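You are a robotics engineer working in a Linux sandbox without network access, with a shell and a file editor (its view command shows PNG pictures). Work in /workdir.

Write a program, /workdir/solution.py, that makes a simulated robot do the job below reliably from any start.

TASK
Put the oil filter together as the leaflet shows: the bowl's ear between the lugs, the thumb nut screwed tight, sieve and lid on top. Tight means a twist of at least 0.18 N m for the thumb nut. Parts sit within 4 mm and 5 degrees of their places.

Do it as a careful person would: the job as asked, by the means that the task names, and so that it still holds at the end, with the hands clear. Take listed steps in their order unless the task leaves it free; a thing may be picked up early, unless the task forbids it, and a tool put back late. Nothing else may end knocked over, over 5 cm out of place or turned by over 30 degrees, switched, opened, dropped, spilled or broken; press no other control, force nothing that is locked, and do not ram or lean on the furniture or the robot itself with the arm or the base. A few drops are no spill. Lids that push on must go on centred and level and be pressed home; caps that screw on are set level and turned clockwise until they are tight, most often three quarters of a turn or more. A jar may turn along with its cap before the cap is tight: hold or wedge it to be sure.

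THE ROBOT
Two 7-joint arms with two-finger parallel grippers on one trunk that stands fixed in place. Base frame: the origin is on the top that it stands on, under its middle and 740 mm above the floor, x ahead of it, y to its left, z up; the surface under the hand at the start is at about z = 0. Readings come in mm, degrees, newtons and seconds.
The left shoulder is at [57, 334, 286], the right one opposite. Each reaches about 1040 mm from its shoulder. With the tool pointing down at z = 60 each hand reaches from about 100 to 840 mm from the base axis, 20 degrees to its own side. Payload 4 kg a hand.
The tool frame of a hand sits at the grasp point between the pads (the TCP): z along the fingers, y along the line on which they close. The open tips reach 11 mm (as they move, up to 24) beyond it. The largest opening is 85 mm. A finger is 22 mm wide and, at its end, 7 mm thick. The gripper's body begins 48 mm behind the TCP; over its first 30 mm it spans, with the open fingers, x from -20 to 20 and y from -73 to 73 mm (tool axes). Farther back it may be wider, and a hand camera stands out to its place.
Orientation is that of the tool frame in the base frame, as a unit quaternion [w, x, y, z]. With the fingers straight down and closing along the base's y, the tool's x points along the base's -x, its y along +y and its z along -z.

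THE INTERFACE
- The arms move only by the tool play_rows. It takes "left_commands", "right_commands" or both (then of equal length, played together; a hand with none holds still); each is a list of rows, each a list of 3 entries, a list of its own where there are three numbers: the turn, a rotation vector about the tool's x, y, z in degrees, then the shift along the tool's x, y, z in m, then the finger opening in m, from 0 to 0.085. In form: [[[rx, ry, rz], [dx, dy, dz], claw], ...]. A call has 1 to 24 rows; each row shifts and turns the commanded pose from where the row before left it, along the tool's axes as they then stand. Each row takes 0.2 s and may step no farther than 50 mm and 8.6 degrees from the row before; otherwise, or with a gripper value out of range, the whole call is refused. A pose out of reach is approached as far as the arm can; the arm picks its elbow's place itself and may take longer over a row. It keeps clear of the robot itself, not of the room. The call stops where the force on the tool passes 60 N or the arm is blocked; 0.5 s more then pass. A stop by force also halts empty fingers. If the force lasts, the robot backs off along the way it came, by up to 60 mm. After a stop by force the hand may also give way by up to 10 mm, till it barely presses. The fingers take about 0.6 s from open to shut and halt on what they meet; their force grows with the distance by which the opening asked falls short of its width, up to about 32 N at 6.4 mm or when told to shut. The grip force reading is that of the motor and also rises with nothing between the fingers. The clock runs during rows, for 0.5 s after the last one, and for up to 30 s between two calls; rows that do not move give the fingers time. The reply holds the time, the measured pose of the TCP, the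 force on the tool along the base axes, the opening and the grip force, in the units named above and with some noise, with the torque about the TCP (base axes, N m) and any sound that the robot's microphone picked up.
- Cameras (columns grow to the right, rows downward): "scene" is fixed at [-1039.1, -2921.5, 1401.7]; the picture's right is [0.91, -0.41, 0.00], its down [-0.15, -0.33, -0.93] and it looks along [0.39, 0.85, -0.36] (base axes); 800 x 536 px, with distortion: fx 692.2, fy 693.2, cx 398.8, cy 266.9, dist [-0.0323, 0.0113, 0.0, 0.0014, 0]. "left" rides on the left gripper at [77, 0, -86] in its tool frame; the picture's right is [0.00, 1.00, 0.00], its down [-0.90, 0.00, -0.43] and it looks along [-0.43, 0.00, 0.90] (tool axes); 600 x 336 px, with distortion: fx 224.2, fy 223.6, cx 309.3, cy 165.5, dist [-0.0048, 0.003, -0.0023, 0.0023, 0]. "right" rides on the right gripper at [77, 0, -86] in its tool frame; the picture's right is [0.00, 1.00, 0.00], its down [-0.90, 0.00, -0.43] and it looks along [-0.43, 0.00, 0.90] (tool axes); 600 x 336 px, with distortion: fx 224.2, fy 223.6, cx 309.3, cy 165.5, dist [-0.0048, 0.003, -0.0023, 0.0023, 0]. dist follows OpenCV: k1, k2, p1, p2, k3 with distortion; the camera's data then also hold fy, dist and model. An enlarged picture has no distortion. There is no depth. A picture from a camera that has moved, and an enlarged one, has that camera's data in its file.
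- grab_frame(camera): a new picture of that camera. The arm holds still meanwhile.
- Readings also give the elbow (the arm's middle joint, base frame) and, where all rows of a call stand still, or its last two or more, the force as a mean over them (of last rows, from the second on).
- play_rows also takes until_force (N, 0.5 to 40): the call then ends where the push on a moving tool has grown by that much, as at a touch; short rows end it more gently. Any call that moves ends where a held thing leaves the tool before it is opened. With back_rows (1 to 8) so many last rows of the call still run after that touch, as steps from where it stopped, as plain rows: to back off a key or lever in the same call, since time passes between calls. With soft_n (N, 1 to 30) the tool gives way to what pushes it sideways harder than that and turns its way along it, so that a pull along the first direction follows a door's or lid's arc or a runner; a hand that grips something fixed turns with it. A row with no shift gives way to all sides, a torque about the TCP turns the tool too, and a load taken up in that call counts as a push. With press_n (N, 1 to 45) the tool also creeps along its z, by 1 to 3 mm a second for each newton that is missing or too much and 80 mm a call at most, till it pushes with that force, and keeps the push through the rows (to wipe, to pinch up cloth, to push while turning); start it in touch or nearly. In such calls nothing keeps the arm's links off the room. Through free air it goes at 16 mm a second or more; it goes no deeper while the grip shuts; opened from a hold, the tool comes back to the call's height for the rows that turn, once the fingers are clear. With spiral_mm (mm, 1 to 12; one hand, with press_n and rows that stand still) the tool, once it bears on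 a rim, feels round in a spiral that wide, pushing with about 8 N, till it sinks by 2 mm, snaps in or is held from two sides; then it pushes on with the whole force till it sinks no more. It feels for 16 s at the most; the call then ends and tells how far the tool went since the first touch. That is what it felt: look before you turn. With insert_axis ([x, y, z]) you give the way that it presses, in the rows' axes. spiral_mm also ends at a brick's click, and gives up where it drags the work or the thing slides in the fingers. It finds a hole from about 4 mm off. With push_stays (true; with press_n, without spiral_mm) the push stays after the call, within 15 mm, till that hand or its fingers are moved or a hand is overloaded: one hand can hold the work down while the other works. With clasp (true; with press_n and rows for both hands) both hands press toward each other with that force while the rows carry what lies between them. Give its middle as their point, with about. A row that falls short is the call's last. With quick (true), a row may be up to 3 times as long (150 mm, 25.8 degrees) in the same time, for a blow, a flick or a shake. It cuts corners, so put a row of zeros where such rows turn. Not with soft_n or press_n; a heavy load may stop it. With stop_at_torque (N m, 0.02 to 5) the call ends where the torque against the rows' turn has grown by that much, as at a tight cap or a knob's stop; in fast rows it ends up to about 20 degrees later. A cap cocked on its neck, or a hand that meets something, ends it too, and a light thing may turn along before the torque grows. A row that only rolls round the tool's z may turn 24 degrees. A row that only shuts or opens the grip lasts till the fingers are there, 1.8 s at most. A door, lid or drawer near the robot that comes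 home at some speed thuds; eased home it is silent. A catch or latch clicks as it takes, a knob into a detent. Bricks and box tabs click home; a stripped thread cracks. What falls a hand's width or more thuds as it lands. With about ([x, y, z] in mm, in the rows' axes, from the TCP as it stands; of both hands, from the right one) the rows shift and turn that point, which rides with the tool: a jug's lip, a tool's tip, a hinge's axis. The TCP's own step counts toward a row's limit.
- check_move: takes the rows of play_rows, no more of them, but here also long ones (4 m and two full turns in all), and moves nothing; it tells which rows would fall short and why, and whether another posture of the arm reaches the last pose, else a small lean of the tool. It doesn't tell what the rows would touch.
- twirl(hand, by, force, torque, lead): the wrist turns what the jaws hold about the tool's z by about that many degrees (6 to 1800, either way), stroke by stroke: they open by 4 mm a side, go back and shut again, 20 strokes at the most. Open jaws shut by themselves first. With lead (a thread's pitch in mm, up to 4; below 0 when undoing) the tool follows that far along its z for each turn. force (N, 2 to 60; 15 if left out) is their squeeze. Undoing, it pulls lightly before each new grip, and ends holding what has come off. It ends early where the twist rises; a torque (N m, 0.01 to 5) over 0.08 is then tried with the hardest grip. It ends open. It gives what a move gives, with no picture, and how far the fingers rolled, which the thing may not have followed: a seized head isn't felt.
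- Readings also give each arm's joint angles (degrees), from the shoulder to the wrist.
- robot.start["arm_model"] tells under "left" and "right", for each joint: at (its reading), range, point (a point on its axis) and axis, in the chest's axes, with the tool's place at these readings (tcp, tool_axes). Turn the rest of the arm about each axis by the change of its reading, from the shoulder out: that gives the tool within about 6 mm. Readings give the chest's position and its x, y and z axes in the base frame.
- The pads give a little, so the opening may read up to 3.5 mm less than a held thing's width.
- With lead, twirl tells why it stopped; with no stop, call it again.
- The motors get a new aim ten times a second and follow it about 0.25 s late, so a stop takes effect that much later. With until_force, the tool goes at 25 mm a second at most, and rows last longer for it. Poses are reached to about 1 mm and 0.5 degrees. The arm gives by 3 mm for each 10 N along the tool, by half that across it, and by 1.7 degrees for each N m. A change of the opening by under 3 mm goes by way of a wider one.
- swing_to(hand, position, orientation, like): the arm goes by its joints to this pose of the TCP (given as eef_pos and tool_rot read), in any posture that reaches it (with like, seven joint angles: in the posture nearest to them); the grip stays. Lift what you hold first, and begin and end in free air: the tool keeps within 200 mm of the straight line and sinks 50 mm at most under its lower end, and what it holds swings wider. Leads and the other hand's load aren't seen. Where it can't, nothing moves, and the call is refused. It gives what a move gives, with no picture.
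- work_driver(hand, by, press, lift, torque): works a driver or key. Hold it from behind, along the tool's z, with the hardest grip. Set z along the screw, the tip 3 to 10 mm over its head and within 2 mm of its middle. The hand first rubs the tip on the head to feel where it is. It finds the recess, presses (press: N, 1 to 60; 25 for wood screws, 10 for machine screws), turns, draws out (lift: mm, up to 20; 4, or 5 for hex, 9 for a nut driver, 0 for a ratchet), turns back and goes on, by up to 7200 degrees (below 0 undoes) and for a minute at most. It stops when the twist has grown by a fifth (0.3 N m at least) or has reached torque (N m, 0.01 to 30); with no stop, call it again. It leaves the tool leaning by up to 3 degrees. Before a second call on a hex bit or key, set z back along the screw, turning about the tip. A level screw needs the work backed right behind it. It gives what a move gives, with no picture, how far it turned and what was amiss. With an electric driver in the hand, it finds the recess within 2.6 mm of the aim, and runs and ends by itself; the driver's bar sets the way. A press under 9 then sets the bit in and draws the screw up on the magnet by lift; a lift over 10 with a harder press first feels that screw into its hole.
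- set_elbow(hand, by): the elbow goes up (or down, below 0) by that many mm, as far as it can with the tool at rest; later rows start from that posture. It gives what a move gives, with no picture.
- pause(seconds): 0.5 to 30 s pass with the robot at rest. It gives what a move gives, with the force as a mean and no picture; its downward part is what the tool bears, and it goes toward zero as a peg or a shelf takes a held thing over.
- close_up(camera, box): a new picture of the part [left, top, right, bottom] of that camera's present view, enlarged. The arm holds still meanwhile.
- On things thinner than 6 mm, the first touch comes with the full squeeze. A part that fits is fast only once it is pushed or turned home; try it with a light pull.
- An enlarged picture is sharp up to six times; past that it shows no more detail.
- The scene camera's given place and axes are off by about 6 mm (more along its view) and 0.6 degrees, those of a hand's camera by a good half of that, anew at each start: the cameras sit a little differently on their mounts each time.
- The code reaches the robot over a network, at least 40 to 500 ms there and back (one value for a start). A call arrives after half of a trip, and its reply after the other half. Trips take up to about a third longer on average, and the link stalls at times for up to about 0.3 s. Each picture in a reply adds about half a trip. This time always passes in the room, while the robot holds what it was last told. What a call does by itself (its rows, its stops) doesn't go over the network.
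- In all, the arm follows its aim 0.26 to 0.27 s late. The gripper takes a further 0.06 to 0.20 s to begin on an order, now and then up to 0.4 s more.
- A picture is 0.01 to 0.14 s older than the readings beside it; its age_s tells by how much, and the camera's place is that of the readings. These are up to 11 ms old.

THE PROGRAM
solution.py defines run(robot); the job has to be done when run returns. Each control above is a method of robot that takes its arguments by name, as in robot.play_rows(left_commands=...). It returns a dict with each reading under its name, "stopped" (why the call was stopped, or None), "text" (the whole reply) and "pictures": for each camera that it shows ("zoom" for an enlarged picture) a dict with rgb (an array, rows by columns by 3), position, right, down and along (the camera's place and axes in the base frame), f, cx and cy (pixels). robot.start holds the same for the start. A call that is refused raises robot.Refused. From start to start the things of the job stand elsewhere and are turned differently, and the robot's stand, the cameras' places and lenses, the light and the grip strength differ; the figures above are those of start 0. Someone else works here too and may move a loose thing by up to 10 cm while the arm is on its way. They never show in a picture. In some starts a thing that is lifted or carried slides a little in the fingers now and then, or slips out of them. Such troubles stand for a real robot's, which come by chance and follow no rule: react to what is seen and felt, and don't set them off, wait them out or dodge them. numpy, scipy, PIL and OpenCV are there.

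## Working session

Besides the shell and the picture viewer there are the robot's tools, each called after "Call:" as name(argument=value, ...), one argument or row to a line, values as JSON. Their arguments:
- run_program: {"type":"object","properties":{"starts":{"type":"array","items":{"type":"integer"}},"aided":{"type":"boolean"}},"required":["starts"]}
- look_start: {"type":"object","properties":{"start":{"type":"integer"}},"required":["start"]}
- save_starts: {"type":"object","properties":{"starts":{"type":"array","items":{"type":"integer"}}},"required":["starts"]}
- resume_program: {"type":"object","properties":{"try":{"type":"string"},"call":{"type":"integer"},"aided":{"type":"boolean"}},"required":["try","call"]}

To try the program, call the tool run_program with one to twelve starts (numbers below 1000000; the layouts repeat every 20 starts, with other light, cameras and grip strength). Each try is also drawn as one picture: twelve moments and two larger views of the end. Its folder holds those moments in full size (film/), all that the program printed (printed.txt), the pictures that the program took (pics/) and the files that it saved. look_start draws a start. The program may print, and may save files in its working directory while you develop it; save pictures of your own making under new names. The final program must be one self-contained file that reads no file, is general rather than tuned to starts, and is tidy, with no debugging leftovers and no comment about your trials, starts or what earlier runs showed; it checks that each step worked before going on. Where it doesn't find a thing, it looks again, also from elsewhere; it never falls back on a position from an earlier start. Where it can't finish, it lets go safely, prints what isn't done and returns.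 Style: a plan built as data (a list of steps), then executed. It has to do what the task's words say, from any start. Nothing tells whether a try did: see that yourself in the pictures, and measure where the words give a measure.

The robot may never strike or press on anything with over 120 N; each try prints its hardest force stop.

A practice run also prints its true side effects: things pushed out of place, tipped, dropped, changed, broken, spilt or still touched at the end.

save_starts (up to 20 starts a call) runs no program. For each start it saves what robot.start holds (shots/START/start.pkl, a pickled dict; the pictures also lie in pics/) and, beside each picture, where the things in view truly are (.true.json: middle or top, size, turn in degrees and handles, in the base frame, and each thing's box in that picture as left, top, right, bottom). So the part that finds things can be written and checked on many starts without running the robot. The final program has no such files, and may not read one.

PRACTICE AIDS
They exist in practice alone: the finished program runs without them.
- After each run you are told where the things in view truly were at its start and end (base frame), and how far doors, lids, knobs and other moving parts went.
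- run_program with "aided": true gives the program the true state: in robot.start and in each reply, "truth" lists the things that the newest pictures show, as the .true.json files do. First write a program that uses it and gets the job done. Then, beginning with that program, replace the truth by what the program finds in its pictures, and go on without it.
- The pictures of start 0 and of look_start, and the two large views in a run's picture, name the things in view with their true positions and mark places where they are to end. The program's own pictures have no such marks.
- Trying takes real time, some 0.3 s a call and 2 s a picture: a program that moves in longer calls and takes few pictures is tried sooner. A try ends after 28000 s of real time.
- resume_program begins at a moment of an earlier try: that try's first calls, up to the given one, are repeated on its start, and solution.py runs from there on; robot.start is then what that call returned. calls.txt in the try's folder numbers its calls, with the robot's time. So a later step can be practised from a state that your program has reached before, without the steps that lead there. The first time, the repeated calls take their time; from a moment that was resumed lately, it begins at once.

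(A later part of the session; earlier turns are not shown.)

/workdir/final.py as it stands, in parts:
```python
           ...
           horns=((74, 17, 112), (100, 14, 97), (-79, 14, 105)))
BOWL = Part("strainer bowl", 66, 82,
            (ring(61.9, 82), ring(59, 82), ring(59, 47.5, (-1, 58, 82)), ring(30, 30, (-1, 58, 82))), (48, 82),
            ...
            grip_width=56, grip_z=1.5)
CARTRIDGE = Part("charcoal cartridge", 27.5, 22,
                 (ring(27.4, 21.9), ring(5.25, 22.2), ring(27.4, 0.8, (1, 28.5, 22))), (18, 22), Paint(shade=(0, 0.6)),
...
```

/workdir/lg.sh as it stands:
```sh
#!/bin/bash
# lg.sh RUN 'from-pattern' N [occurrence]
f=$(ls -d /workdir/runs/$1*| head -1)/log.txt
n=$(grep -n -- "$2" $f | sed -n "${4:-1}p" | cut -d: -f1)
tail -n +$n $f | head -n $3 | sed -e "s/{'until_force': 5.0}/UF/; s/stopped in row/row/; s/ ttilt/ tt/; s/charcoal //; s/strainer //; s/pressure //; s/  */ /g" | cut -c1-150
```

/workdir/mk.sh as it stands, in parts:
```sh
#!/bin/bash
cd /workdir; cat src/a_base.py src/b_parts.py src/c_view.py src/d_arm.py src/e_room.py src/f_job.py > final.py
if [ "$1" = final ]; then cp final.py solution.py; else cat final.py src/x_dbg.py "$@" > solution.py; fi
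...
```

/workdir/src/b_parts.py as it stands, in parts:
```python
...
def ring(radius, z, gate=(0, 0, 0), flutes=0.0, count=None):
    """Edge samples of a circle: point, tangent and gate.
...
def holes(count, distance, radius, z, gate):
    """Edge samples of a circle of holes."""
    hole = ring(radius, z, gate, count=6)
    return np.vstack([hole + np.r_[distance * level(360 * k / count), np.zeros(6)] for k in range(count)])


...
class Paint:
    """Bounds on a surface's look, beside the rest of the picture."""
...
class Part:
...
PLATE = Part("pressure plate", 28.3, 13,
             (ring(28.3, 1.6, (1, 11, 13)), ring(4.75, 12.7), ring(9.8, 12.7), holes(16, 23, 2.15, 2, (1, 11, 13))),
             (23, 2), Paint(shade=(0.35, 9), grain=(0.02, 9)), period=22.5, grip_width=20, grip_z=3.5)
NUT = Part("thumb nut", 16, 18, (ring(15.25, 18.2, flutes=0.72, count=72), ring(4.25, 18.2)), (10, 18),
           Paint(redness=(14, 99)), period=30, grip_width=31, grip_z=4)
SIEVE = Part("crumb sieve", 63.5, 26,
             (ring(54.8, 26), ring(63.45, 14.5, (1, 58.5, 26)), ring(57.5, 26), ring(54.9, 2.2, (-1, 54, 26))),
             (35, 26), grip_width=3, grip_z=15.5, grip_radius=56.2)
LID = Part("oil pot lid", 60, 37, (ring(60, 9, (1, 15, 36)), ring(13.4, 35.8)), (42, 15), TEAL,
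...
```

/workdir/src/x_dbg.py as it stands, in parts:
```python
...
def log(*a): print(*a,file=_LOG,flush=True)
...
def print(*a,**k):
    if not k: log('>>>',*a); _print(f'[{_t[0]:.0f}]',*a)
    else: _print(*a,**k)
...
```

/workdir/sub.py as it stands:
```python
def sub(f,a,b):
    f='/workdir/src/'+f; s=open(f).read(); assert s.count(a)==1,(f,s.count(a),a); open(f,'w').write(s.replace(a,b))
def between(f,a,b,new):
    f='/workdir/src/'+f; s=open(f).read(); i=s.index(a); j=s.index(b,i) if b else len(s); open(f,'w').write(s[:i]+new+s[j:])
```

```bash
cd /workdir && python3 - <<'E'
from sub import *
between('b_parts.py','NUT = Part(','SIEVE = Part(','''NUT = Part("thumb nut", 16, 18,
           (ring(15.25, 17.6, (-1, 18, 28), 0.72, 72), ring(4.25, 18.1), ring(14.75, 18.1, (1, 17.5, 28), 0.72, 72),
            ring(15.15, 5.5, (1, 17, 18), 0.72, 72)),
           (10, 18), Paint(redness=(14, 99)), period=30, grip_width=31, grip_z=4)
''')
sub('b_parts.py','ring(28.3, 1.6, (1, 11, 13))','ring(28.1, 1.6, (1, 11, 13))')
sub('b_parts.py','holes(16, 23, 2.15','holes(16, 22.9, 2.15')
E
for s in 43 44 45; do echo == $s; ./lg.sh 018_start$s 'insert thumb' 70 | grep -v "miss\|spin bowl\|close_up\|^study\|^sits\|->" | cut -c1-135| head -32; done
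```

```text
== 43
insert thumb nut 
 #245 r play 10 UF t=629.7 [411.3 142.8 130.9] roll 114 lean 4.9 w 32.1 F [-0.4 -0.6 0.4] T [-0.03 -0.03 -0.04] STOP row 9 (right hand)
 #246 r play 3 {'press_n': 8, 'spiral_mm': 3.5} t=635.8 [413. 139.8 124.7] roll 115 lean 4.3 w 32.1 F [ 0.8 -0.3 1.1] T [ 0. -0.01 0.01
stroke
 #247 r play 20 {'press_n': 8, 'stop_at_torque': 0.12} t=643.1 [411.9 142. 121.4] roll -125 lean 3.6 w 32.1 F [-3.3 0.7 8.1] T [ 0.06 -
 #248 r play 1 t=645.0 [411.9 141.9 121.4] roll -125 lean 3.4 w 39.8 F [ 0.3 -0.4 0.1] T [-0.02 0.01 -0.01] 
 #249 r play 3 t=646.5 [413.2 139.6 162.3] roll -125 lean 4.5 w 39.8 F [-0.3 0. 1.3] T [0. 0.02 0.03] 
 #250 r play 1 t=648.1 [413. 139.8 161.6] roll -125 lean 4.5 w 84.9 F [-0.4 0.1 -0.5] T [-0.02 0. 0.02] 
 #251 r play 6 t=650.1 [406.6 153.6 264.8] roll -121 lean 0.2 w 84.9 F [0.2 0. 0.5] T [-0.01 -0.01 -0.01] 
 fit bowl [410.42 141.69 41.77] tilt 0.7 spin -131.99 sup 0.62 seen 0.94 err [-0.5 -0.2 -2.2] tt 0 tyaw -134.0
 fit bowl [411.17 141.29 42.16] tilt 0.0 spin -131.99 sup 0.62 seen 0.93 err [-0.2 -0.4 -1.8] tt 0 tyaw -134.0
 fit thumb nut [411.43 140.68 94.81] tilt 0.2 spin -125.25 sup 0.71 seen 1.00 err [-0.6 -1.3 -3.2] tt 0 tyaw 39.0
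 #253 r play 8 t=655.0 [369.1 171.4 296.4] roll -95 lean 15.0 w 84.9 F [ 0.2 -0.1 0.1] T [-0.01 0. 0. ] 
 fit bowl [410.62 142.07 42.38] tilt 1.0 spin -133.84 sup 0.66 seen 1.00 err [-0.4 -0.3 -1.6] tt 0 tyaw -134.0
 fit bowl [411.17 141.02 42.49] tilt 0.0 spin -133.84 sup 0.62 seen 1.00 err [-0.2 -0.7 -1.5] tt 0 tyaw -134.0
 #255 r play 1 t=658.5 [368.9 171. 297. ] roll -95 lean 15.0 w 43.1 F [-0.4 0.7 -0.1] T [0.03 0.05 0.03] 
 #256 r play 24 t=664.2 [399. 150.4 202.5] roll 65 lean 4.6 w 43.1 F [ 0.6 -0.4 0.5] T [0. 0.02 0.02] 
 #257 r play 11 t=667.4 [411.4 141.7 154.8] roll 135 lean 0.0 w 43.1 F [ 0.6 -0.3 0.4] T [ 0.01 -0.02 -0.02] 
 fit thumb nut [411.22 140.58 95.96] tilt 0.9 spin -125.25 sup 0.71 seen 1.00 err [-0.7 -1.3 -2. ] tt 0 tyaw 39.0
 fit thumb nut [411.68 140.84 95.5 ] tilt 0.0 spin -124.78 sup 0.73 seen 1.00 err [-0.3 -1.2 -2.5] tt 0 tyaw 39.0
 fit bowl [411.1 141.05 42.66] tilt 0.4 spin -133.37 sup 0.66 seen 0.68 err [-0. -0.6 -1.3] tt 0 tyaw -134.0
 fit bowl [411.66 141.08 42.44] tilt 0.0 spin -133.37 sup 0.64 seen 0.68 err [ 0.3 -0.6 -1.6] tt 0 tyaw -134.0
 #259 r play 4 t=671.7 [411.2 141.1 122.9] roll 135 lean 0.0 w 43.1 F [ 0.1 0. -0.3] T [ 0. -0.03 0.01] 
 #260 r play 1 t=673.8 [411.5 141.1 123.2] roll 135 lean 0.0 w 31.9 F [ 0. -1.3 0. ] T [-0.03 0.02 0. ] 
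stroke
 #261 r play 22 {'press_n': 8, 'stop_at_torque': 0.12} t=681.7 [410.8 142.2 121.6] roll -129 lean 0.1 w 31.9 F [-4.8 -1.7 6.6] T [-0.12
 #262 r play 1 t=684.0 [410.8 142.2 121.7] roll -129 lean 0.2 w 43.7 F [ 0. -0.1 1.4] T [-0.02 0.01 -0.02] 
 #263 r play 12 t=689.1 [411.9 141.4 117.5] roll 135 lean 0.2 w 43.7 F [ 0.7 -0.4 0. ] T [-0.02 0.01 0. ] 
 fit thumb nut [415.06 141.49 91.88] tilt 3.1 spin -119.20 sup 0.67 seen 1.00 err [ 2.6 0.5 -5.1] tt 0 tyaw 136.0
 fit bowl [410.54 140.89 42.55] tilt 0.8 spin -132.78 sup 0.61 seen 0.48 err [-0.3 -0.7 -1.5] tt 0 tyaw -134.0
 fit bowl [411.7 141.2 42.94] tilt 0.0 spin -132.78 sup 0.54 seen 0.48 err [ 0.3 -0.5 -1.1] tt 0 tyaw -134.0
== 44
insert thumb nut 
 #189 r play 11 UF t=397.7 [343.2 263.9 124.8] roll 108 lean 3.2 w 31.7 F [-0.1 -0.1 3.3] T [-0.43 0.08 -0.03] 
stroke
 #190 r play 20 {'press_n': 8, 'stop_at_torque': 0.12} t=405.2 [343.4 264.7 121.9] roll -131 lean 3.5 w 31.7 F [-2.6 -3.6 8.6] T [ 0.11
 #191 r play 1 t=406.7 [343.4 264.7 121.9] roll -131 lean 3.5 w 39.3 F [0.5 0.5 0.3] T [-0.01 0.01 -0.01] 
 #192 r play 3 t=407.9 [342.9 263.4 161. ] roll -132 lean 3.3 w 39.3 F [-0.6 0. -0.1] T [-0.01 0.02 -0.01] 
 #193 r play 1 t=409.2 [343.2 263.6 161.5] roll -132 lean 3.3 w 85.4 F [-0.9 0. 0.5] T [-0.04 -0.02 0.03] 
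 #194 r play 6 t=411.1 [357.1 246. 267.1] roll -118 lean 15.0 w 85.4 F [-0.5 -0.5 0.8] T [0.03 0.03 0. ] 
 fit bowl [343.71 265.78 43.88] tilt 0.2 spin -172.48 sup 0.76 seen 0.89 err [ 0.2 0.3 -0.1] tt 0 tyaw -174.0
 fit bowl [343.49 265.72 43.86] tilt 0.0 spin -172.48 sup 0.75 seen 0.89 err [ 0.1 0.3 -0.1] tt 0 tyaw -174.0
 fit thumb nut [343.38 265.66 96.32] tilt 0.3 spin -168.90 sup 0.75 seen 1.00 err [ 0.3 -0.3 -1.7] tt 0 tyaw -64.0
 #196 r play 14 t=417.4 [294.2 262.3 298.5] roll -64 lean 14.8 w 85.4 F [-0.6 0.6 -0.6] T [-0.01 -0.04 -0.02] 
 fit bowl [344. 265.83 43.53] tilt 0.2 spin -174.27 sup 0.80 seen 1.00 err [ 0.4 0.4 -0.5] tt 0 tyaw -174.0
 fit bowl [343.75 265.75 43.47] tilt 0.0 spin -174.27 sup 0.80 seen 1.00 err [ 0.3 0.3 -0.5] tt 0 tyaw -174.0
search 
 #198 r play 3 t=420.9 [294.7 261.4 321. ] roll -64 lean 14.8 w 85.4 F [ 0.5 1. -1. ] T [ 0.03 -0.02 0.02] 
 #199 r grab_frame
 fit bowl [343.61 266.08 44.31] tilt 0.2 spin 0.00 sup 0.82 seen 1.00 err [0.2 0.5 0.3] tt 0 tyaw -174.0
 fit bowl [343.63 265.87 44.29] tilt 0.0 spin -0.00 sup 0.82 seen 1.00 err [0.2 0.5 0.3] tt 0 tyaw -174.0
 #201 r play 22 t=428.4 [372.1 225.4 320. ] roll 64 lean 14.8 w 85.4 F [-0.3 0.2 0. ] T [-0.04 -0.02 -0.01] 
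 #202 r grab_frame
 fit bowl [342.45 266.55 44.2 ] tilt 0.7 spin 0.00 sup 0.69 seen 1.00 err [-0.6 0.9 0.2] tt 0 tyaw -174.0
 fit bowl [343.04 266.08 44.32] tilt 0.0 spin 0.00 sup 0.70 seen 1.00 err [-0.4 0.7 0.3] tt 0 tyaw -174.0
 #204 r play 24 t=436.3 [ 400. -129.4 339.6] roll -31 lean 25.1 w 85.4 F [-0.6 -0.8 -0.4] T [-0.01 0. 0.01] 
 #205 r grab_frame
 fit bowl [343.59 268.18 42.62] tilt 0.4 spin -0.00 sup 0.74 seen 0.63 err [ 0.1 2.5 -1.4] tt 0 tyaw -174.0
 fit bowl [343.71 266.37 43.75] tilt 0.0 spin -0.00 sup 0.72 seen 0.63 err [ 0.3 1. -0.2] tt 0 tyaw -174.0
 #207 r play 16 t=442.6 [302. 237.6 299.8] roll -32 lean 15.0 w 85.4 F [-0.6 0. -0.5] T [ 0.02 0.06 -0.01] 
 fit bowl [343.32 266.02 43.44] tilt 0.1 spin 0.00 sup 0.81 seen 1.00 err [-0. 0.6 -0.6] tt 0 tyaw -174.0
 fit bowl [343.46 265.99 43.4 ] tilt 0.0 spin -0.00 sup 0.81 seen 1.00 err [ 0. 0.6 -0.6] tt 0 tyaw -174.0
search 
 #209 r play 8 t=446.6 [295.2 263.2 319.8] roll -64 lean 15.1 w 85.4 F [ 0.1 -0.9 0.1] T [-0.03 0. 0.02] 
== 45
insert thumb nut 
 #203 r play 11 UF t=425.3 [342.4 194.8 134. ] roll 121 lean 1.3 w 32.0 F [-0.7 -0.8 1.6] T [-0.02 0. -0.03] STOP row 9 (right hand): t
 #204 r play 3 {'press_n': 8, 'spiral_mm': 3.5} t=430.9 [346. 193.8 128. ] roll 122 lean 0.8 w 32.0 F [-0.3 1.2 0.5] T [ 0.04 -0.01 0.0
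stroke
 #205 r play 21 {'press_n': 8, 'stop_at_torque': 0.12} t=438.0 [347.8 192.8 126.6] roll -130 lean 0.9 w 32.0 F [-0.7 -2.6 8.2] T [-0.11
 #206 r play 1 t=439.6 [347.8 192.7 126.5] roll -130 lean 0.9 w 39.1 F [ 0. 0.2 -0.5] T [0. 0. 0.01] 
 #207 r play 4 t=440.9 [346.7 193. 166.4] roll -130 lean 0.8 w 39.1 F [ 0.1 0.2 -0.5] T [-0.01 0. 0.04] 
 #208 r play 1 t=442.1 [346.8 193.1 166.4] roll -130 lean 0.8 w 85.3 F [ 0.2 -0.2 -0.3] T [-0.04 -0.04 -0.02] 
 #209 r play 6 t=443.9 [339. 206.9 267.3] roll -121 lean 0.3 w 85.3 F [-0.2 -0.1 -0.7] T [-0.02 -0.01 0.01] 
 fit bowl [348.87 194.04 43.73] tilt 0.6 spin -101.84 sup 0.70 seen 0.95 err [ 1.4 0. -0.3] tt 0 tyaw -103.0
 fit bowl [348.14 194.37 43.48] tilt 0.0 spin -101.84 sup 0.68 seen 0.95 err [ 1.1 0.2 -0.5] tt 0 tyaw -103.0
 fit thumb nut [348.44 193.94 96.96] tilt 0.2 spin -115.35 sup 0.76 seen 1.00 err [ 1.4 -0.1 -1. ] tt 0 tyaw -130.0
 #211 r play 9 t=448.7 [304.9 217.2 299. ] roll -95 lean 15.2 w 85.3 F [-0.4 0.1 0.6] T [ 0. -0.02 -0.02] 
 fit bowl [347.96 194.54 43.76] tilt 0.4 spin -103.99 sup 0.83 seen 1.00 err [ 1.1 0.2 -0.2] tt 0 tyaw -103.0
 fit bowl [348.24 194.21 43.84] tilt 0.0 spin -103.99 sup 0.84 seen 1.00 err [ 1.2 0.1 -0.2] tt 0 tyaw -103.0
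 #213 r play 1 t=452.1 [305.3 217.4 299. ] roll -95 lean 15.1 w 42.9 F [-0.3 0.6 -0.4] T [-0.01 0.02 -0.02] 
 #214 r play 24 t=457.6 [335. 202.2 201.3] roll 65 lean 4.6 w 42.9 F [-0.4 0.6 -1.2] T [ 0. -0.01 -0.01] 
 #215 r play 11 t=460.4 [346.6 194.4 154.5] roll 135 lean 0.4 w 42.9 F [ 0.3 -0.5 0.7] T [-0.01 0.03 0. ] 
 fit thumb nut [347.48 194.05 96.87] tilt 0.7 spin -114.43 sup 0.71 seen 1.00 err [ 0.4 -0. -1.1] tt 0 tyaw -130.0
 fit thumb nut [347.21 193.84 97.12] tilt 0.0 spin -114.56 sup 0.71 seen 1.00 err [ 0.2 -0.2 -0.9] tt 0 tyaw -130.0
 fit bowl [347.51 194.12 43.76] tilt 0.1 spin -103.61 sup 0.78 seen 0.68 err [ 0.5 -0. -0.2] tt 0 tyaw -103.0
 fit bowl [347.61 194.11 43.71] tilt 0.0 spin -103.61 sup 0.78 seen 0.68 err [ 0.6 -0. -0.3] tt 0 tyaw -103.0
 #217 r play 4 t=465.1 [347.5 192.9 123.9] roll 135 lean 0.3 w 42.9 F [0.2 0.2 0.1] T [-0.02 0.01 0.04] 
 #218 r play 1 t=466.3 [347.2 193.3 123.9] roll 135 lean 0.3 w 31.9 F [0. 0.7 1. ] T [0.03 0.03 0. ] 
stroke
 #219 r play 22 {'press_n': 8, 'stop_at_torque': 0.12} t=473.7 [347.7 193.4 122.6] roll -129 lean 0.2 w 31.9 F [ 0.7 -3.4 7.5] T [-0.01
 #220 r play 1 t=475.1 [347.8 193.4 122.6] roll -129 lean 0.4 w 43.0 F [ 0.3 -1. 0.3] T [-0.01 0.02 0.01] 
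 #221 r play 12 t=479.7 [347.3 192.9 118.4] roll 135 lean 0.3 w 43.0 F [-0.1 -0.4 -0.5] T [-0.01 -0.01 -0.02] 
 fit thumb nut [347.86 193.68 95.17] tilt 1.9 spin -108.67 sup 0.72 seen 1.00 err [ 1.6 -0.3 -1.8] tt 0 tyaw -33.0
 fit thumb nut [347.24 193.75 95.34] tilt 0.0 spin -107.88 sup 0.68 seen 1.00 err [ 1.2 -0.3 -1.7] tt 0 tyaw -33.0
 fit bowl [347.03 193.49 44.05] tilt 0.2 spin -103.61 sup 0.69 seen 0.46 err [0.9 0.4 0.1] tt 0 tyaw -103.0
 fit bowl [346.94 193.65 44.04] tilt 0.0 spin -103.61 sup 0.70 seen 0.46 err [0.9 0.5 0. ] tt 0 tyaw -103.0
```

```bash
cd /workdir && python3 - <<'E'
import re,glob,numpy as np
np.set_printoptions(precision=2,suppress=True)
S=[]
for f in glob.glob('runs/018*/log.txt'):
    seq={'l':[],'r':[]}; last=None
    for l in open(f):
        m=re.match(r'\s+#\d+ (\w) play (\d+) (.*?)t=',l)
        if m:
            last=(m[1],int(m[2]),m[3]); 
            if 'press' in l or 'STOP' in l: seq[m[1]].append(None)
        m=re.match(r'\s+miss \[(.*?)\] \[(.*?)\]',l)
        if m: seq[last[0]].append((last[1],'until' in last[2],np.array(m[1].split(),float),np.array(m[2].split(),float)))
    S+=seq.values()
pairs=[(a,b) for s in S for a,b in zip(s,s[1:]) if a and b and np.abs(a[2]).max()<4 and np.abs(b[2]).max()<4]
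A=np.array([a[2] for a,b in pairs]);B=np.array([b[2] for a,b in pairs]);n=np.array([b[0] for a,b in pairs]);uf=np.array([b[1] for a,b in pairs])
print(len(A),'std',B.std(0),'corr',[round(np.corrcoef(A[:,i],B[:,i])[0,1],2) for i in range(3)])
for lo,hi in((1,1),(2,4),(5,12),(13,24)):
    for u in (0,1):
        k=(n>=lo)&(n<=hi)&(uf==u)
        if k.sum()>5: print(lo,hi,u,k.sum(),B[k].std(0),[round(np.corrcoef(A[k,i],B[k,i])[0,1],2) for i in range(3)],np.array([b[3] for a,b in pairs])[k].std(0))
tr=[(a,c) for s in S for a,b,c in zip(s,s[1:],s[2:]) if a and b and c and np.abs(a[2]).max()<4 and np.abs(c[2]).max()<4]
A=np.array([a[2] for a,b in tr]);B=np.array([b[2] for a,b in tr]); print('lag2',[round(np.corrcoef(A[:,i],B[:,i])[0,1],2) for i in range(3)])
E
```

```text
664 std [0.97 0.95 1.08] corr [np.float64(-0.28), np.float64(-0.39), np.float64(-0.27)]
1 1 0 100 [0.69 0.68 0.76] [np.float64(-0.36), np.float64(-0.25), np.float64(-0.24)] [0.2  0.19 0.2 ]
1 1 1 15 [0.67 0.54 0.59] [np.float64(-0.55), np.float64(-0.67), np.float64(-0.19)] [0.18 0.18 0.22]
2 4 0 109 [0.8  0.72 0.81] [np.float64(-0.19), np.float64(-0.16), np.float64(-0.11)] [0.13 0.13 0.16]
5 12 0 156 [1.09 1.11 1.15] [np.float64(-0.27), np.float64(-0.49), np.float64(-0.29)] [0.19 0.19 0.21]
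5 12 1 55 [0.76 0.85 1.18] [np.float64(-0.45), np.float64(-0.25), np.float64(-0.45)] [0.16 0.17 0.19]
13 24 0 207 [1.11 1.08 1.25] [np.float64(-0.29), np.float64(-0.47), np.float64(-0.29)] [0.19 0.18 0.19]
13 24 1 22 [0.86 0.79 1.26] [np.float64(-0.29), np.float64(-0.38), np.float64(-0.54)] [0.16 0.18 0.17]
lag2 [np.float64(-0.05), np.float64(-0.08), np.float64(-0.04)]
```

```bash
cd /workdir && for s in 41 43; do echo == $s; grep -B9 -A3 "fell short" runs/018_start$s/log.txt | grep -v "miss\|spin" | sed -e "s/{'until_force': 5.0}/UF/; s/stopped in row/row/; s/ ttilt/ tt/; s/charcoal //; s/strainer //; s/  */ /g" | cut -c1-150; done; grep -h -B6 "left the fingers" runs/018*/log.txt | grep -v "miss\|spin\|fit" | sed -e "s/{'until_force': 5.0}/UF/; s/stopped in row/row/; s/  */ /g" | cut -c1-190
```

```text
== 41
 #190 r play 1 t=484.6 [363.9 230.4 138.7] roll -45 lean 0.4 w 54.3 F [-1. -0.9 -0.5] T [-0.01 -0.01 -0.01] 
insert cartridge 
 #191 r play 24 UF t=490.5 [363.1 229.1 101. ] roll -45 lean 0.7 w 54.3 F [ 0.5 0.3 -0.4] T [ 0. 0.03 -0.04] 
 #192 r play 14 UF t=492.8 [363.6 228.8 99. ] roll -44 lean 0.5 w 54.3 F [0.4 0.4 0.9] T [ 0.01 -0.01 -0.02] STOP row 7 (right hand): the force on the
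 #193 r play 3 {'press_n': 8, 'spiral_mm': 3.5} t=510.4 [360.4 228.5 98.3] roll -47 lean 1.0 w 54.3 F [ 9.4 -6.1 9.4] T [-0.12 0.15 0.09] 
 -> insert False
 #194 r play 5 t=512.5 [354.4 233.9 138.4] roll -45 lean 0.5 w 54.3 F [ 0.5 0.3 -1.3] T [-0.01 0.01 -0.01] 
>>> put the cartridge on the stud: the right hand was held up: it fell short
let_go
 #195 r play 23 t=518.2 [ 436.1 -232.9 43.6] roll 3 lean 0.5 w 54.3 F [ 0.2 0.2 -0.1] T [-0.02 -0.02 -0.01] 
== 43
 #135 r play 1 t=344.9 [408.3 142.7 135.3] roll 87 lean 0.6 w 53.9 F [ 0.4 0.5 -0.2] T [ 0.01 0.01 -0.01] 
insert cartridge 
 #136 r play 24 UF t=350.6 [408.2 143. 99.5] roll 87 lean 1.0 w 53.9 F [0.2 0.2 0.1] T [-0.04 0. -0.01] 
 #137 r play 15 UF t=352.3 [408.9 143.3 98.4] roll 87 lean 0.9 w 53.9 F [-0.6 -0.6 1.2] T [ 0.06 -0.14 -0.02] STOP row 4 (right hand): the force on th
 #138 r play 3 {'press_n': 8, 'spiral_mm': 3.5} t=369.8 [407.4 142.3 98.2] roll 85 lean 1.0 w 53.9 F [ 5.6 -2.2 7. ] T [0.13 0.05 0.1 ] 
 -> insert False
 #139 r play 5 t=371.7 [403.3 144.1 133.8] roll 87 lean 1.4 w 53.9 F [ 0.1 -0.9 -0.5] T [0.03 0.01 0.02] 
>>> put the cartridge on the stud: the right hand was held up: it fell short
let_go
 #140 r play 22 t=377.1 [ 476.8 -310.5 41.5] roll 138 lean 1.4 w 53.9 F [ 0.5 -0.5 0.1] T [ 0.01 -0.01 -0.05] 
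--
 #161 r play 1 t=423.1 [405.2 143.8 137.8] roll -3 lean 0.8 w 54.3 F [0.8 0.6 0. ] T [-0.04 -0.02 0.01] 
insert cartridge 
 #162 r play 24 UF t=428.8 [404.7 142.7 102.3] roll -3 lean 0.6 w 54.3 F [ 0.7 -0.2 -0.8] T [-0.02 0.02 0.04] 
 #163 r play 15 UF t=430.8 [404.4 143.3 99.6] roll -3 lean 0.6 w 54.3 F [-0.3 -0.1 0.5] T [-0.03 -0.02 0.01] STOP row 6 (right hand): the force on the
 #164 r play 3 {'press_n': 8, 'spiral_mm': 3.5} t=448.4 [408.6 140.6 99.3] roll 1 lean 0.7 w 54.3 F [-3.7 10. 6.4] T [-0.07 0.07 -0.13] 
 -> insert False
 #165 r play 5 t=450.2 [409.5 134.9 135.7] roll -3 lean 1.1 w 54.3 F [ 0.9 -0.2 -0.3] T [-0.02 -0.01 -0.01] 
>>> put the cartridge on the stud: the right hand was held up: it fell short
let_go
 #166 r play 23 t=455.8 [ 475. -314.6 41.7] roll 48 lean 0.6 w 54.3 F [-0.6 -0.5 -0.4] T [0.02 0.01 0. ] 
 #74 l close_up
place strainer bowl
sight_base strainer bowl 
 #75 l play 18 t=202.6 [302.2 450.7 212.4] roll -36 lean 0.0 w 0.0 F [-0.1 0.3 -0.1] T [0.02 0.02 0.01] STOP row 8 (left hand): the held thing left the tool; the commanded pose is now the 
>>> set the bowl in the pot, its ear between the lugs: the strainer bowl has left the fingers
--
 #126 l close_up
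place felt disc
sight_base felt disc 
 #127 l play 20 t=330.1 [240.6 -6. 104. ] roll 76 lean 8.1 w 0.0 F [-0.6 -0.7 0.4] T [ 0.04 -0.03 0.04] STOP row 9 (left hand): the held thing left the tool; the commanded pose is now the 
>>> put the felt disc on the stud: the felt disc has left the fingers
--
 #247 r close_up
place charcoal cartridge
sight_base charcoal cartridge 
 #248 r play 23 t=650.6 [358.1 198.9 183.7] roll -0 lean 0.5 w 0.0 F [-1.3 0.2 -0.5] T [-0.08 -0.14 -0.01] STOP row 23 (right hand): the held thing left the tool; the commanded pose is now t
>>> put the cartridge on the stud: the charcoal cartridge has left the fingers
--
 #175 r play 2 t=377.4 [ 447.6 -159.8 58.7] roll -53 lean 0.2 w 43.6 F [ 0.9 -0.5 0.4] T [-0.03 0. -0.03] 
 #176 r play 12 UF t=380.4 [ 446.5 -160.8 33. ] roll -54 lean 0.3 w 43.6 F [-0.5 0.5 -0.1] T [0.01 0.01 0.01] 
 #177 r play 1 t=381.4 [ 447.3 -161.2 33.7] roll -54 lean 0.3 w 32.1 F [-0.9 -0.4 -0.7] T [0. 0. 0.01] 
 #178 r play 3 t=382.6 [ 447.5 -162.1 56.4] roll -54 lean 0.2 w 11.7 F [-4.6 -4.2 9.8] T [-0.26 0.38 -0.05] 
>>> start the thumb nut on the stud: the thumb nut has left the fingers
```

```bash
cd /workdir && ./lg.sh 018_start41 'no longer' 140 | grep -v "miss\|spin bowl\|close_up" | cut -c1-140 | head -75
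```

```text
>>> put the cartridge on the stud: the cartridge is no longer where it was
let_go
 #204 r play 4 t=537.2 [ 435.9 -231.7 141.5] roll -30 lean 3.0 w 85.2 F [-0.7 0.8 0.9] T [-0.02 -0.01 -0.02] 
pick cartridge
hover cartridge
study cartridge
 #205 r play 5 t=539.3 [ 387.9 -221. 156.1] roll -34 lean 15.0 w 85.2 F [0.2 0.3 0.4] T [0. 0.03 0.01] 
 fit cartridge [ 434.54 -232.97 0.06] tilt 3.0 spin 0.02 sup 0.00 seen 0.59 err [64.1 46.8 0. ] tt 0 tyaw -82.0
search 
 #207 r play 8 t=543.5 [ 400.9 -198.2 277.7] roll -66 lean 14.9 w 85.2 F [-0.5 0.2 -0.3] T [0.01 0.02 0. ] 
 #208 r grab_frame
 fit cartridge [ 372.22 -279.79 -1.85] tilt 2.0 spin -0.01 sup 0.87 seen 0.73 err [ 0.9 0. -1.9] tt 0 tyaw -82.0
 fit cartridge [ 372.26 -279.69 0.03] tilt 0.0 spin -0.00 sup 0.80 seen 0.72 err [1.3 0.3 0. ] tt 0 tyaw -82.0
 #210 r play 8 t=549.4 [ 340.3 -239.4 156.7] roll -69 lean 15.2 w 85.2 F [-0.4 -0.2 -0.2] T [-0.01 0. -0.01] 
 fit cartridge [ 371.33 -279.26 0.09] tilt 3.0 spin 0.02 sup 0.98 seen 0.59 err [0.9 0.6 0.1] tt 0 tyaw -82.0
plan_grasp cartridge 
 -> right [ 372.8 -279.62 29.23] roll -24 lean 3 0.2s
 #212 r play 11 t=554.1 [ 372.7 -281.2 85. ] roll -24 lean 3.2 w 85.2 F [-0.4 -0.1 -1.4] T [-0.02 -0.04 -0.01] 
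 fit cartridge [ 372.01 -279.62 -0.31] tilt 0.0 spin 0.00 sup 0.87 seen 0.76 err [ 1. 0.4 -0.3] tt 0 tyaw -82.0
 fit cartridge [ 372. -279.62 -0.32] tilt 0.0 spin 0.00 sup 0.86 seen 0.76 err [ 1. 0.4 -0.3] tt 0 tyaw -82.0
 #214 r play 1 t=557.3 [ 373.2 -281.9 86.3] roll -24 lean 3.0 w 66.2 F [-0.7 -0.4 1. ] T [ 0.01 -0.01 0. ] 
 #215 r play 1 t=558.6 [ 371.4 -279.8 52. ] roll -24 lean 0.3 w 66.2 F [-0.2 0.3 -0.6] T [ 0.03 0. -0.03] 
 #216 r play 12 UF t=562.0 [ 371.3 -278.6 29.5] roll -24 lean 0.3 w 66.2 F [0.4 0.9 0.5] T [ 0.02 -0.04 -0.01] 
 #217 r play 1 t=564.2 [ 371.1 -279. 29.2] roll -24 lean 0.2 w 53.7 F [-0.1 -0.1 0.1] T [ 0.01 -0.01 0.01] 
 #218 r play 2 t=565.5 [ 371.8 -278.1 48.7] roll -25 lean 0.3 w 53.7 F [-0.3 -0.8 -0.3] T [ 0.01 0.01 -0.01] 
 fit cartridge [ 372.37 -277.97 18.92] tilt 0.1 spin -15.01 sup 0.86 seen 0.61 err [ 0.4 0.1 -0.1] tt 0 tyaw -82.0
place cartridge
sight_base cartridge 
 #220 r play 24 t=572.9 [362.5 228.4 175.2] roll -29 lean 0.4 w 52.5 F [ 0.9 -0.5 -0.3] T [ 0.03 -0.03 0.01] 
 fit cartridge [363.3 228.66 140.02] tilt 0.2 spin 32.13 sup 0.81 seen 0.63 err [ 0.3 -0.3 0. ] tt 0 tyaw -40.0
 fit bowl [357.86 231.1 44.31] tilt 0.4 spin 2.13 sup 0.88 seen 0.55 err [1.2 0.6 0.3] tt 0 tyaw 3.0
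 fit bowl [357.57 230.71 44.13] tilt 0.0 spin 2.13 sup 0.87 seen 0.55 err [1. 0.4 0.1] tt 0 tyaw 3.0
line_up cartridge 
 #223 r play 1 t=578.2 [356.7 230.3 175.3] roll -30 lean 0.4 w 52.5 F [ 0.5 0.4 -0.7] T [ 0.03 0. -0.02] 
 #224 r play 7 UF t=580.7 [356.3 231.2 144.6] roll -30 lean 0.1 w 52.5 F [-0.7 0.1 -0.8] T [-0.03 -0.02 0. ] 
 fit cartridge [356.62 231.93 108.28] tilt 0.7 spin 32.12 sup 0.84 seen 0.63 err [ 0.7 -0.2 -0.7] tt 0 tyaw -40.0
 fit bowl [357.88 230.86 44.23] tilt 0.3 spin 2.25 sup 0.89 seen 0.60 err [1.2 0.5 0.2] tt 0 tyaw 3.0
 fit bowl [357.57 230.63 44.07] tilt 0.0 spin 2.25 sup 0.87 seen 0.60 err [1. 0.3 0.1] tt 0 tyaw 3.0
 #226 r play 1 t=584.8 [357.4 229.5 145.3] roll -30 lean 0.7 w 52.5 F [ 0.1 -0.9 0.2] T [-0.01 -0.05 0. ] 
insert cartridge 
 #227 r play 24 UF t=590.7 [358.4 229.6 109.8] roll -30 lean 0.7 w 52.5 F [ 0. 0.5 -1. ] T [-0.01 -0.01 0.01] 
 #228 r play 15 UF t=594.3 [358.2 229.5 95.4] roll -30 lean 0.6 w 52.5 F [0.1 0.4 0.3] T [0. 0.01 0.05] STOP row 13 (right hand): the force 
 #229 r play 3 {'press_n': 8, 'spiral_mm': 3.5} t=603.3 [358.8 230.2 95.1] roll -30 lean 0.5 w 52.5 F [0.1 0.3 0.6] T [0.11 0. 0. ] STOP row
 -> insert False
 #230 r play 6 t=605.6 [356.8 230.5 150.1] roll -31 lean 0.7 w 52.5 F [-0.2 -0.4 -2.6] T [-0.01 0.01 -0.01] 
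sight_base cartridge 
 #231 r play 4 t=607.5 [356.8 230.1 184.4] roll -31 lean 0.2 w 52.5 F [ 1.4 0.2 -1.9] T [0.01 0.01 0.02] 
 fit cartridge [356.69 229.9 147.99] tilt 0.8 spin 31.40 sup 0.47 seen 0.64 err [-0.5 -1.1 -1. ] tt 0 tyaw -41.0
 fit cartridge [356.67 229.9 147.97] tilt 0.8 spin 31.40 sup 0.48 seen 0.63 err [-0.5 -1.1 -1. ] tt 0 tyaw -41.0
>>> put the cartridge on the stud: the cartridge doesn't sit right in the fingers
let_go
 #233 r play 23 t=615.6 [ 371.2 -280.7 53.8] roll 23 lean 1.1 w 52.5 F [-0.1 0.1 0. ] T [ 0.01 -0.03 0. ] 
 #234 r play 12 UF t=619.0 [ 373.2 -279.2 35.8] roll 22 lean 0.6 w 52.5 F [-0.4 0.4 0.2] T [ 0.04 0.02 -0.02] STOP row 12 (right hand): the 
 #235 r play 1 t=620.4 [ 373.1 -279.2 35.7] roll 22 lean 0.6 w 62.8 F [ 0. -0.6 0.5] T [0.01 0.02 0.03] 
 #236 r play 8 t=623.1 [ 371.9 -280.4 150. ] roll 23 lean 0.6 w 62.8 F [-0.5 -0.1 0.3] T [-0.02 0.01 0.01] 
pick cartridge
hover cartridge
study cartridge
 #237 r play 1 t=624.5 [ 372.1 -280.3 149.6] roll 23 lean 0.6 w 85.1 F [0. 0.5 0.1] T [-0.01 0.04 -0.01] 
 #238 r play 8 t=627.4 [ 342.2 -320.2 156. ] roll 52 lean 15.3 w 85.1 F [ 0. 0.5 -0.6] T [ 0.02 -0.02 -0.01] 
 fit cartridge [ 373.68 -279.26 0.08] tilt 2.3 spin -0.02 sup 0.92 seen 0.59 err [0.9 0.1 0.1] tt 0 tyaw -40.0
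 fit cartridge [ 374.04 -278.57 -0.01] tilt 0.0 spin 0.00 sup 0.90 seen 0.59 err [ 1. 0.4 -0. ] tt 0 tyaw -40.0
plan_grasp cartridge 
 -> right [ 374.04 -278.57 29.16] roll 6 lean 0 0.1s
 #240 r play 11 t=632.2 [ 373.6 -278. 86.1] roll 6 lean 0.5 w 85.1 F [-0.1 -0.2 -1. ] T [ 0. 0.03 -0.03] 
 fit cartridge [ 373.69 -278.41 -0.15] tilt 0.1 spin 0.00 sup 0.86 seen 0.75 err [ 0.7 0.6 -0.2] tt 0 tyaw -40.0
 fit cartridge [ 373.7 -278.42 -0.16] tilt 0.0 spin 0.00 sup 0.86 seen 0.75 err [ 0.7 0.6 -0.2] tt 0 tyaw -40.0
 #242 r play 1 t=635.4 [ 372.8 -278.7 85.7] roll 6 lean 0.5 w 66.3 F [0.4 0.1 0.3] T [ 0.02 -0.01 0.01] 
 #243 r play 1 t=636.6 [ 373.3 -278.6 51.4] roll 5 lean 0.3 w 66.3 F [ 0. 0. -0.8] T [-0.04 -0.02 0.01] 
 #244 r play 12 UF t=640.1 [ 374. -278.8 29.7] roll 6 lean 0.2 w 66.3 F [-0.8 -0.2 0. ] T [-0.04 -0.01 0. ] 
 #245 r play 1 t=642.1 [ 374.4 -278.2 30.2] roll 6 lean 0.2 w 55.0 F [ 0.6 -0.2 -0.1] T [-0.01 -0.03 0. ] 
 #246 r play 3 t=643.7 [ 373.8 -277.8 49.5] roll 6 lean 0.2 w 55.0 F [-0.3 0.1 -0.3] T [-0.04 0.01 0.02] 
 fit cartridge [ 373.45 -277.83 18.79] tilt 0.1 spin 15.27 sup 0.87 seen 0.65 err [ 0.4 0.2 -0.2] tt 0 tyaw -41.0
place cartridge
sight_base cartridge 
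```

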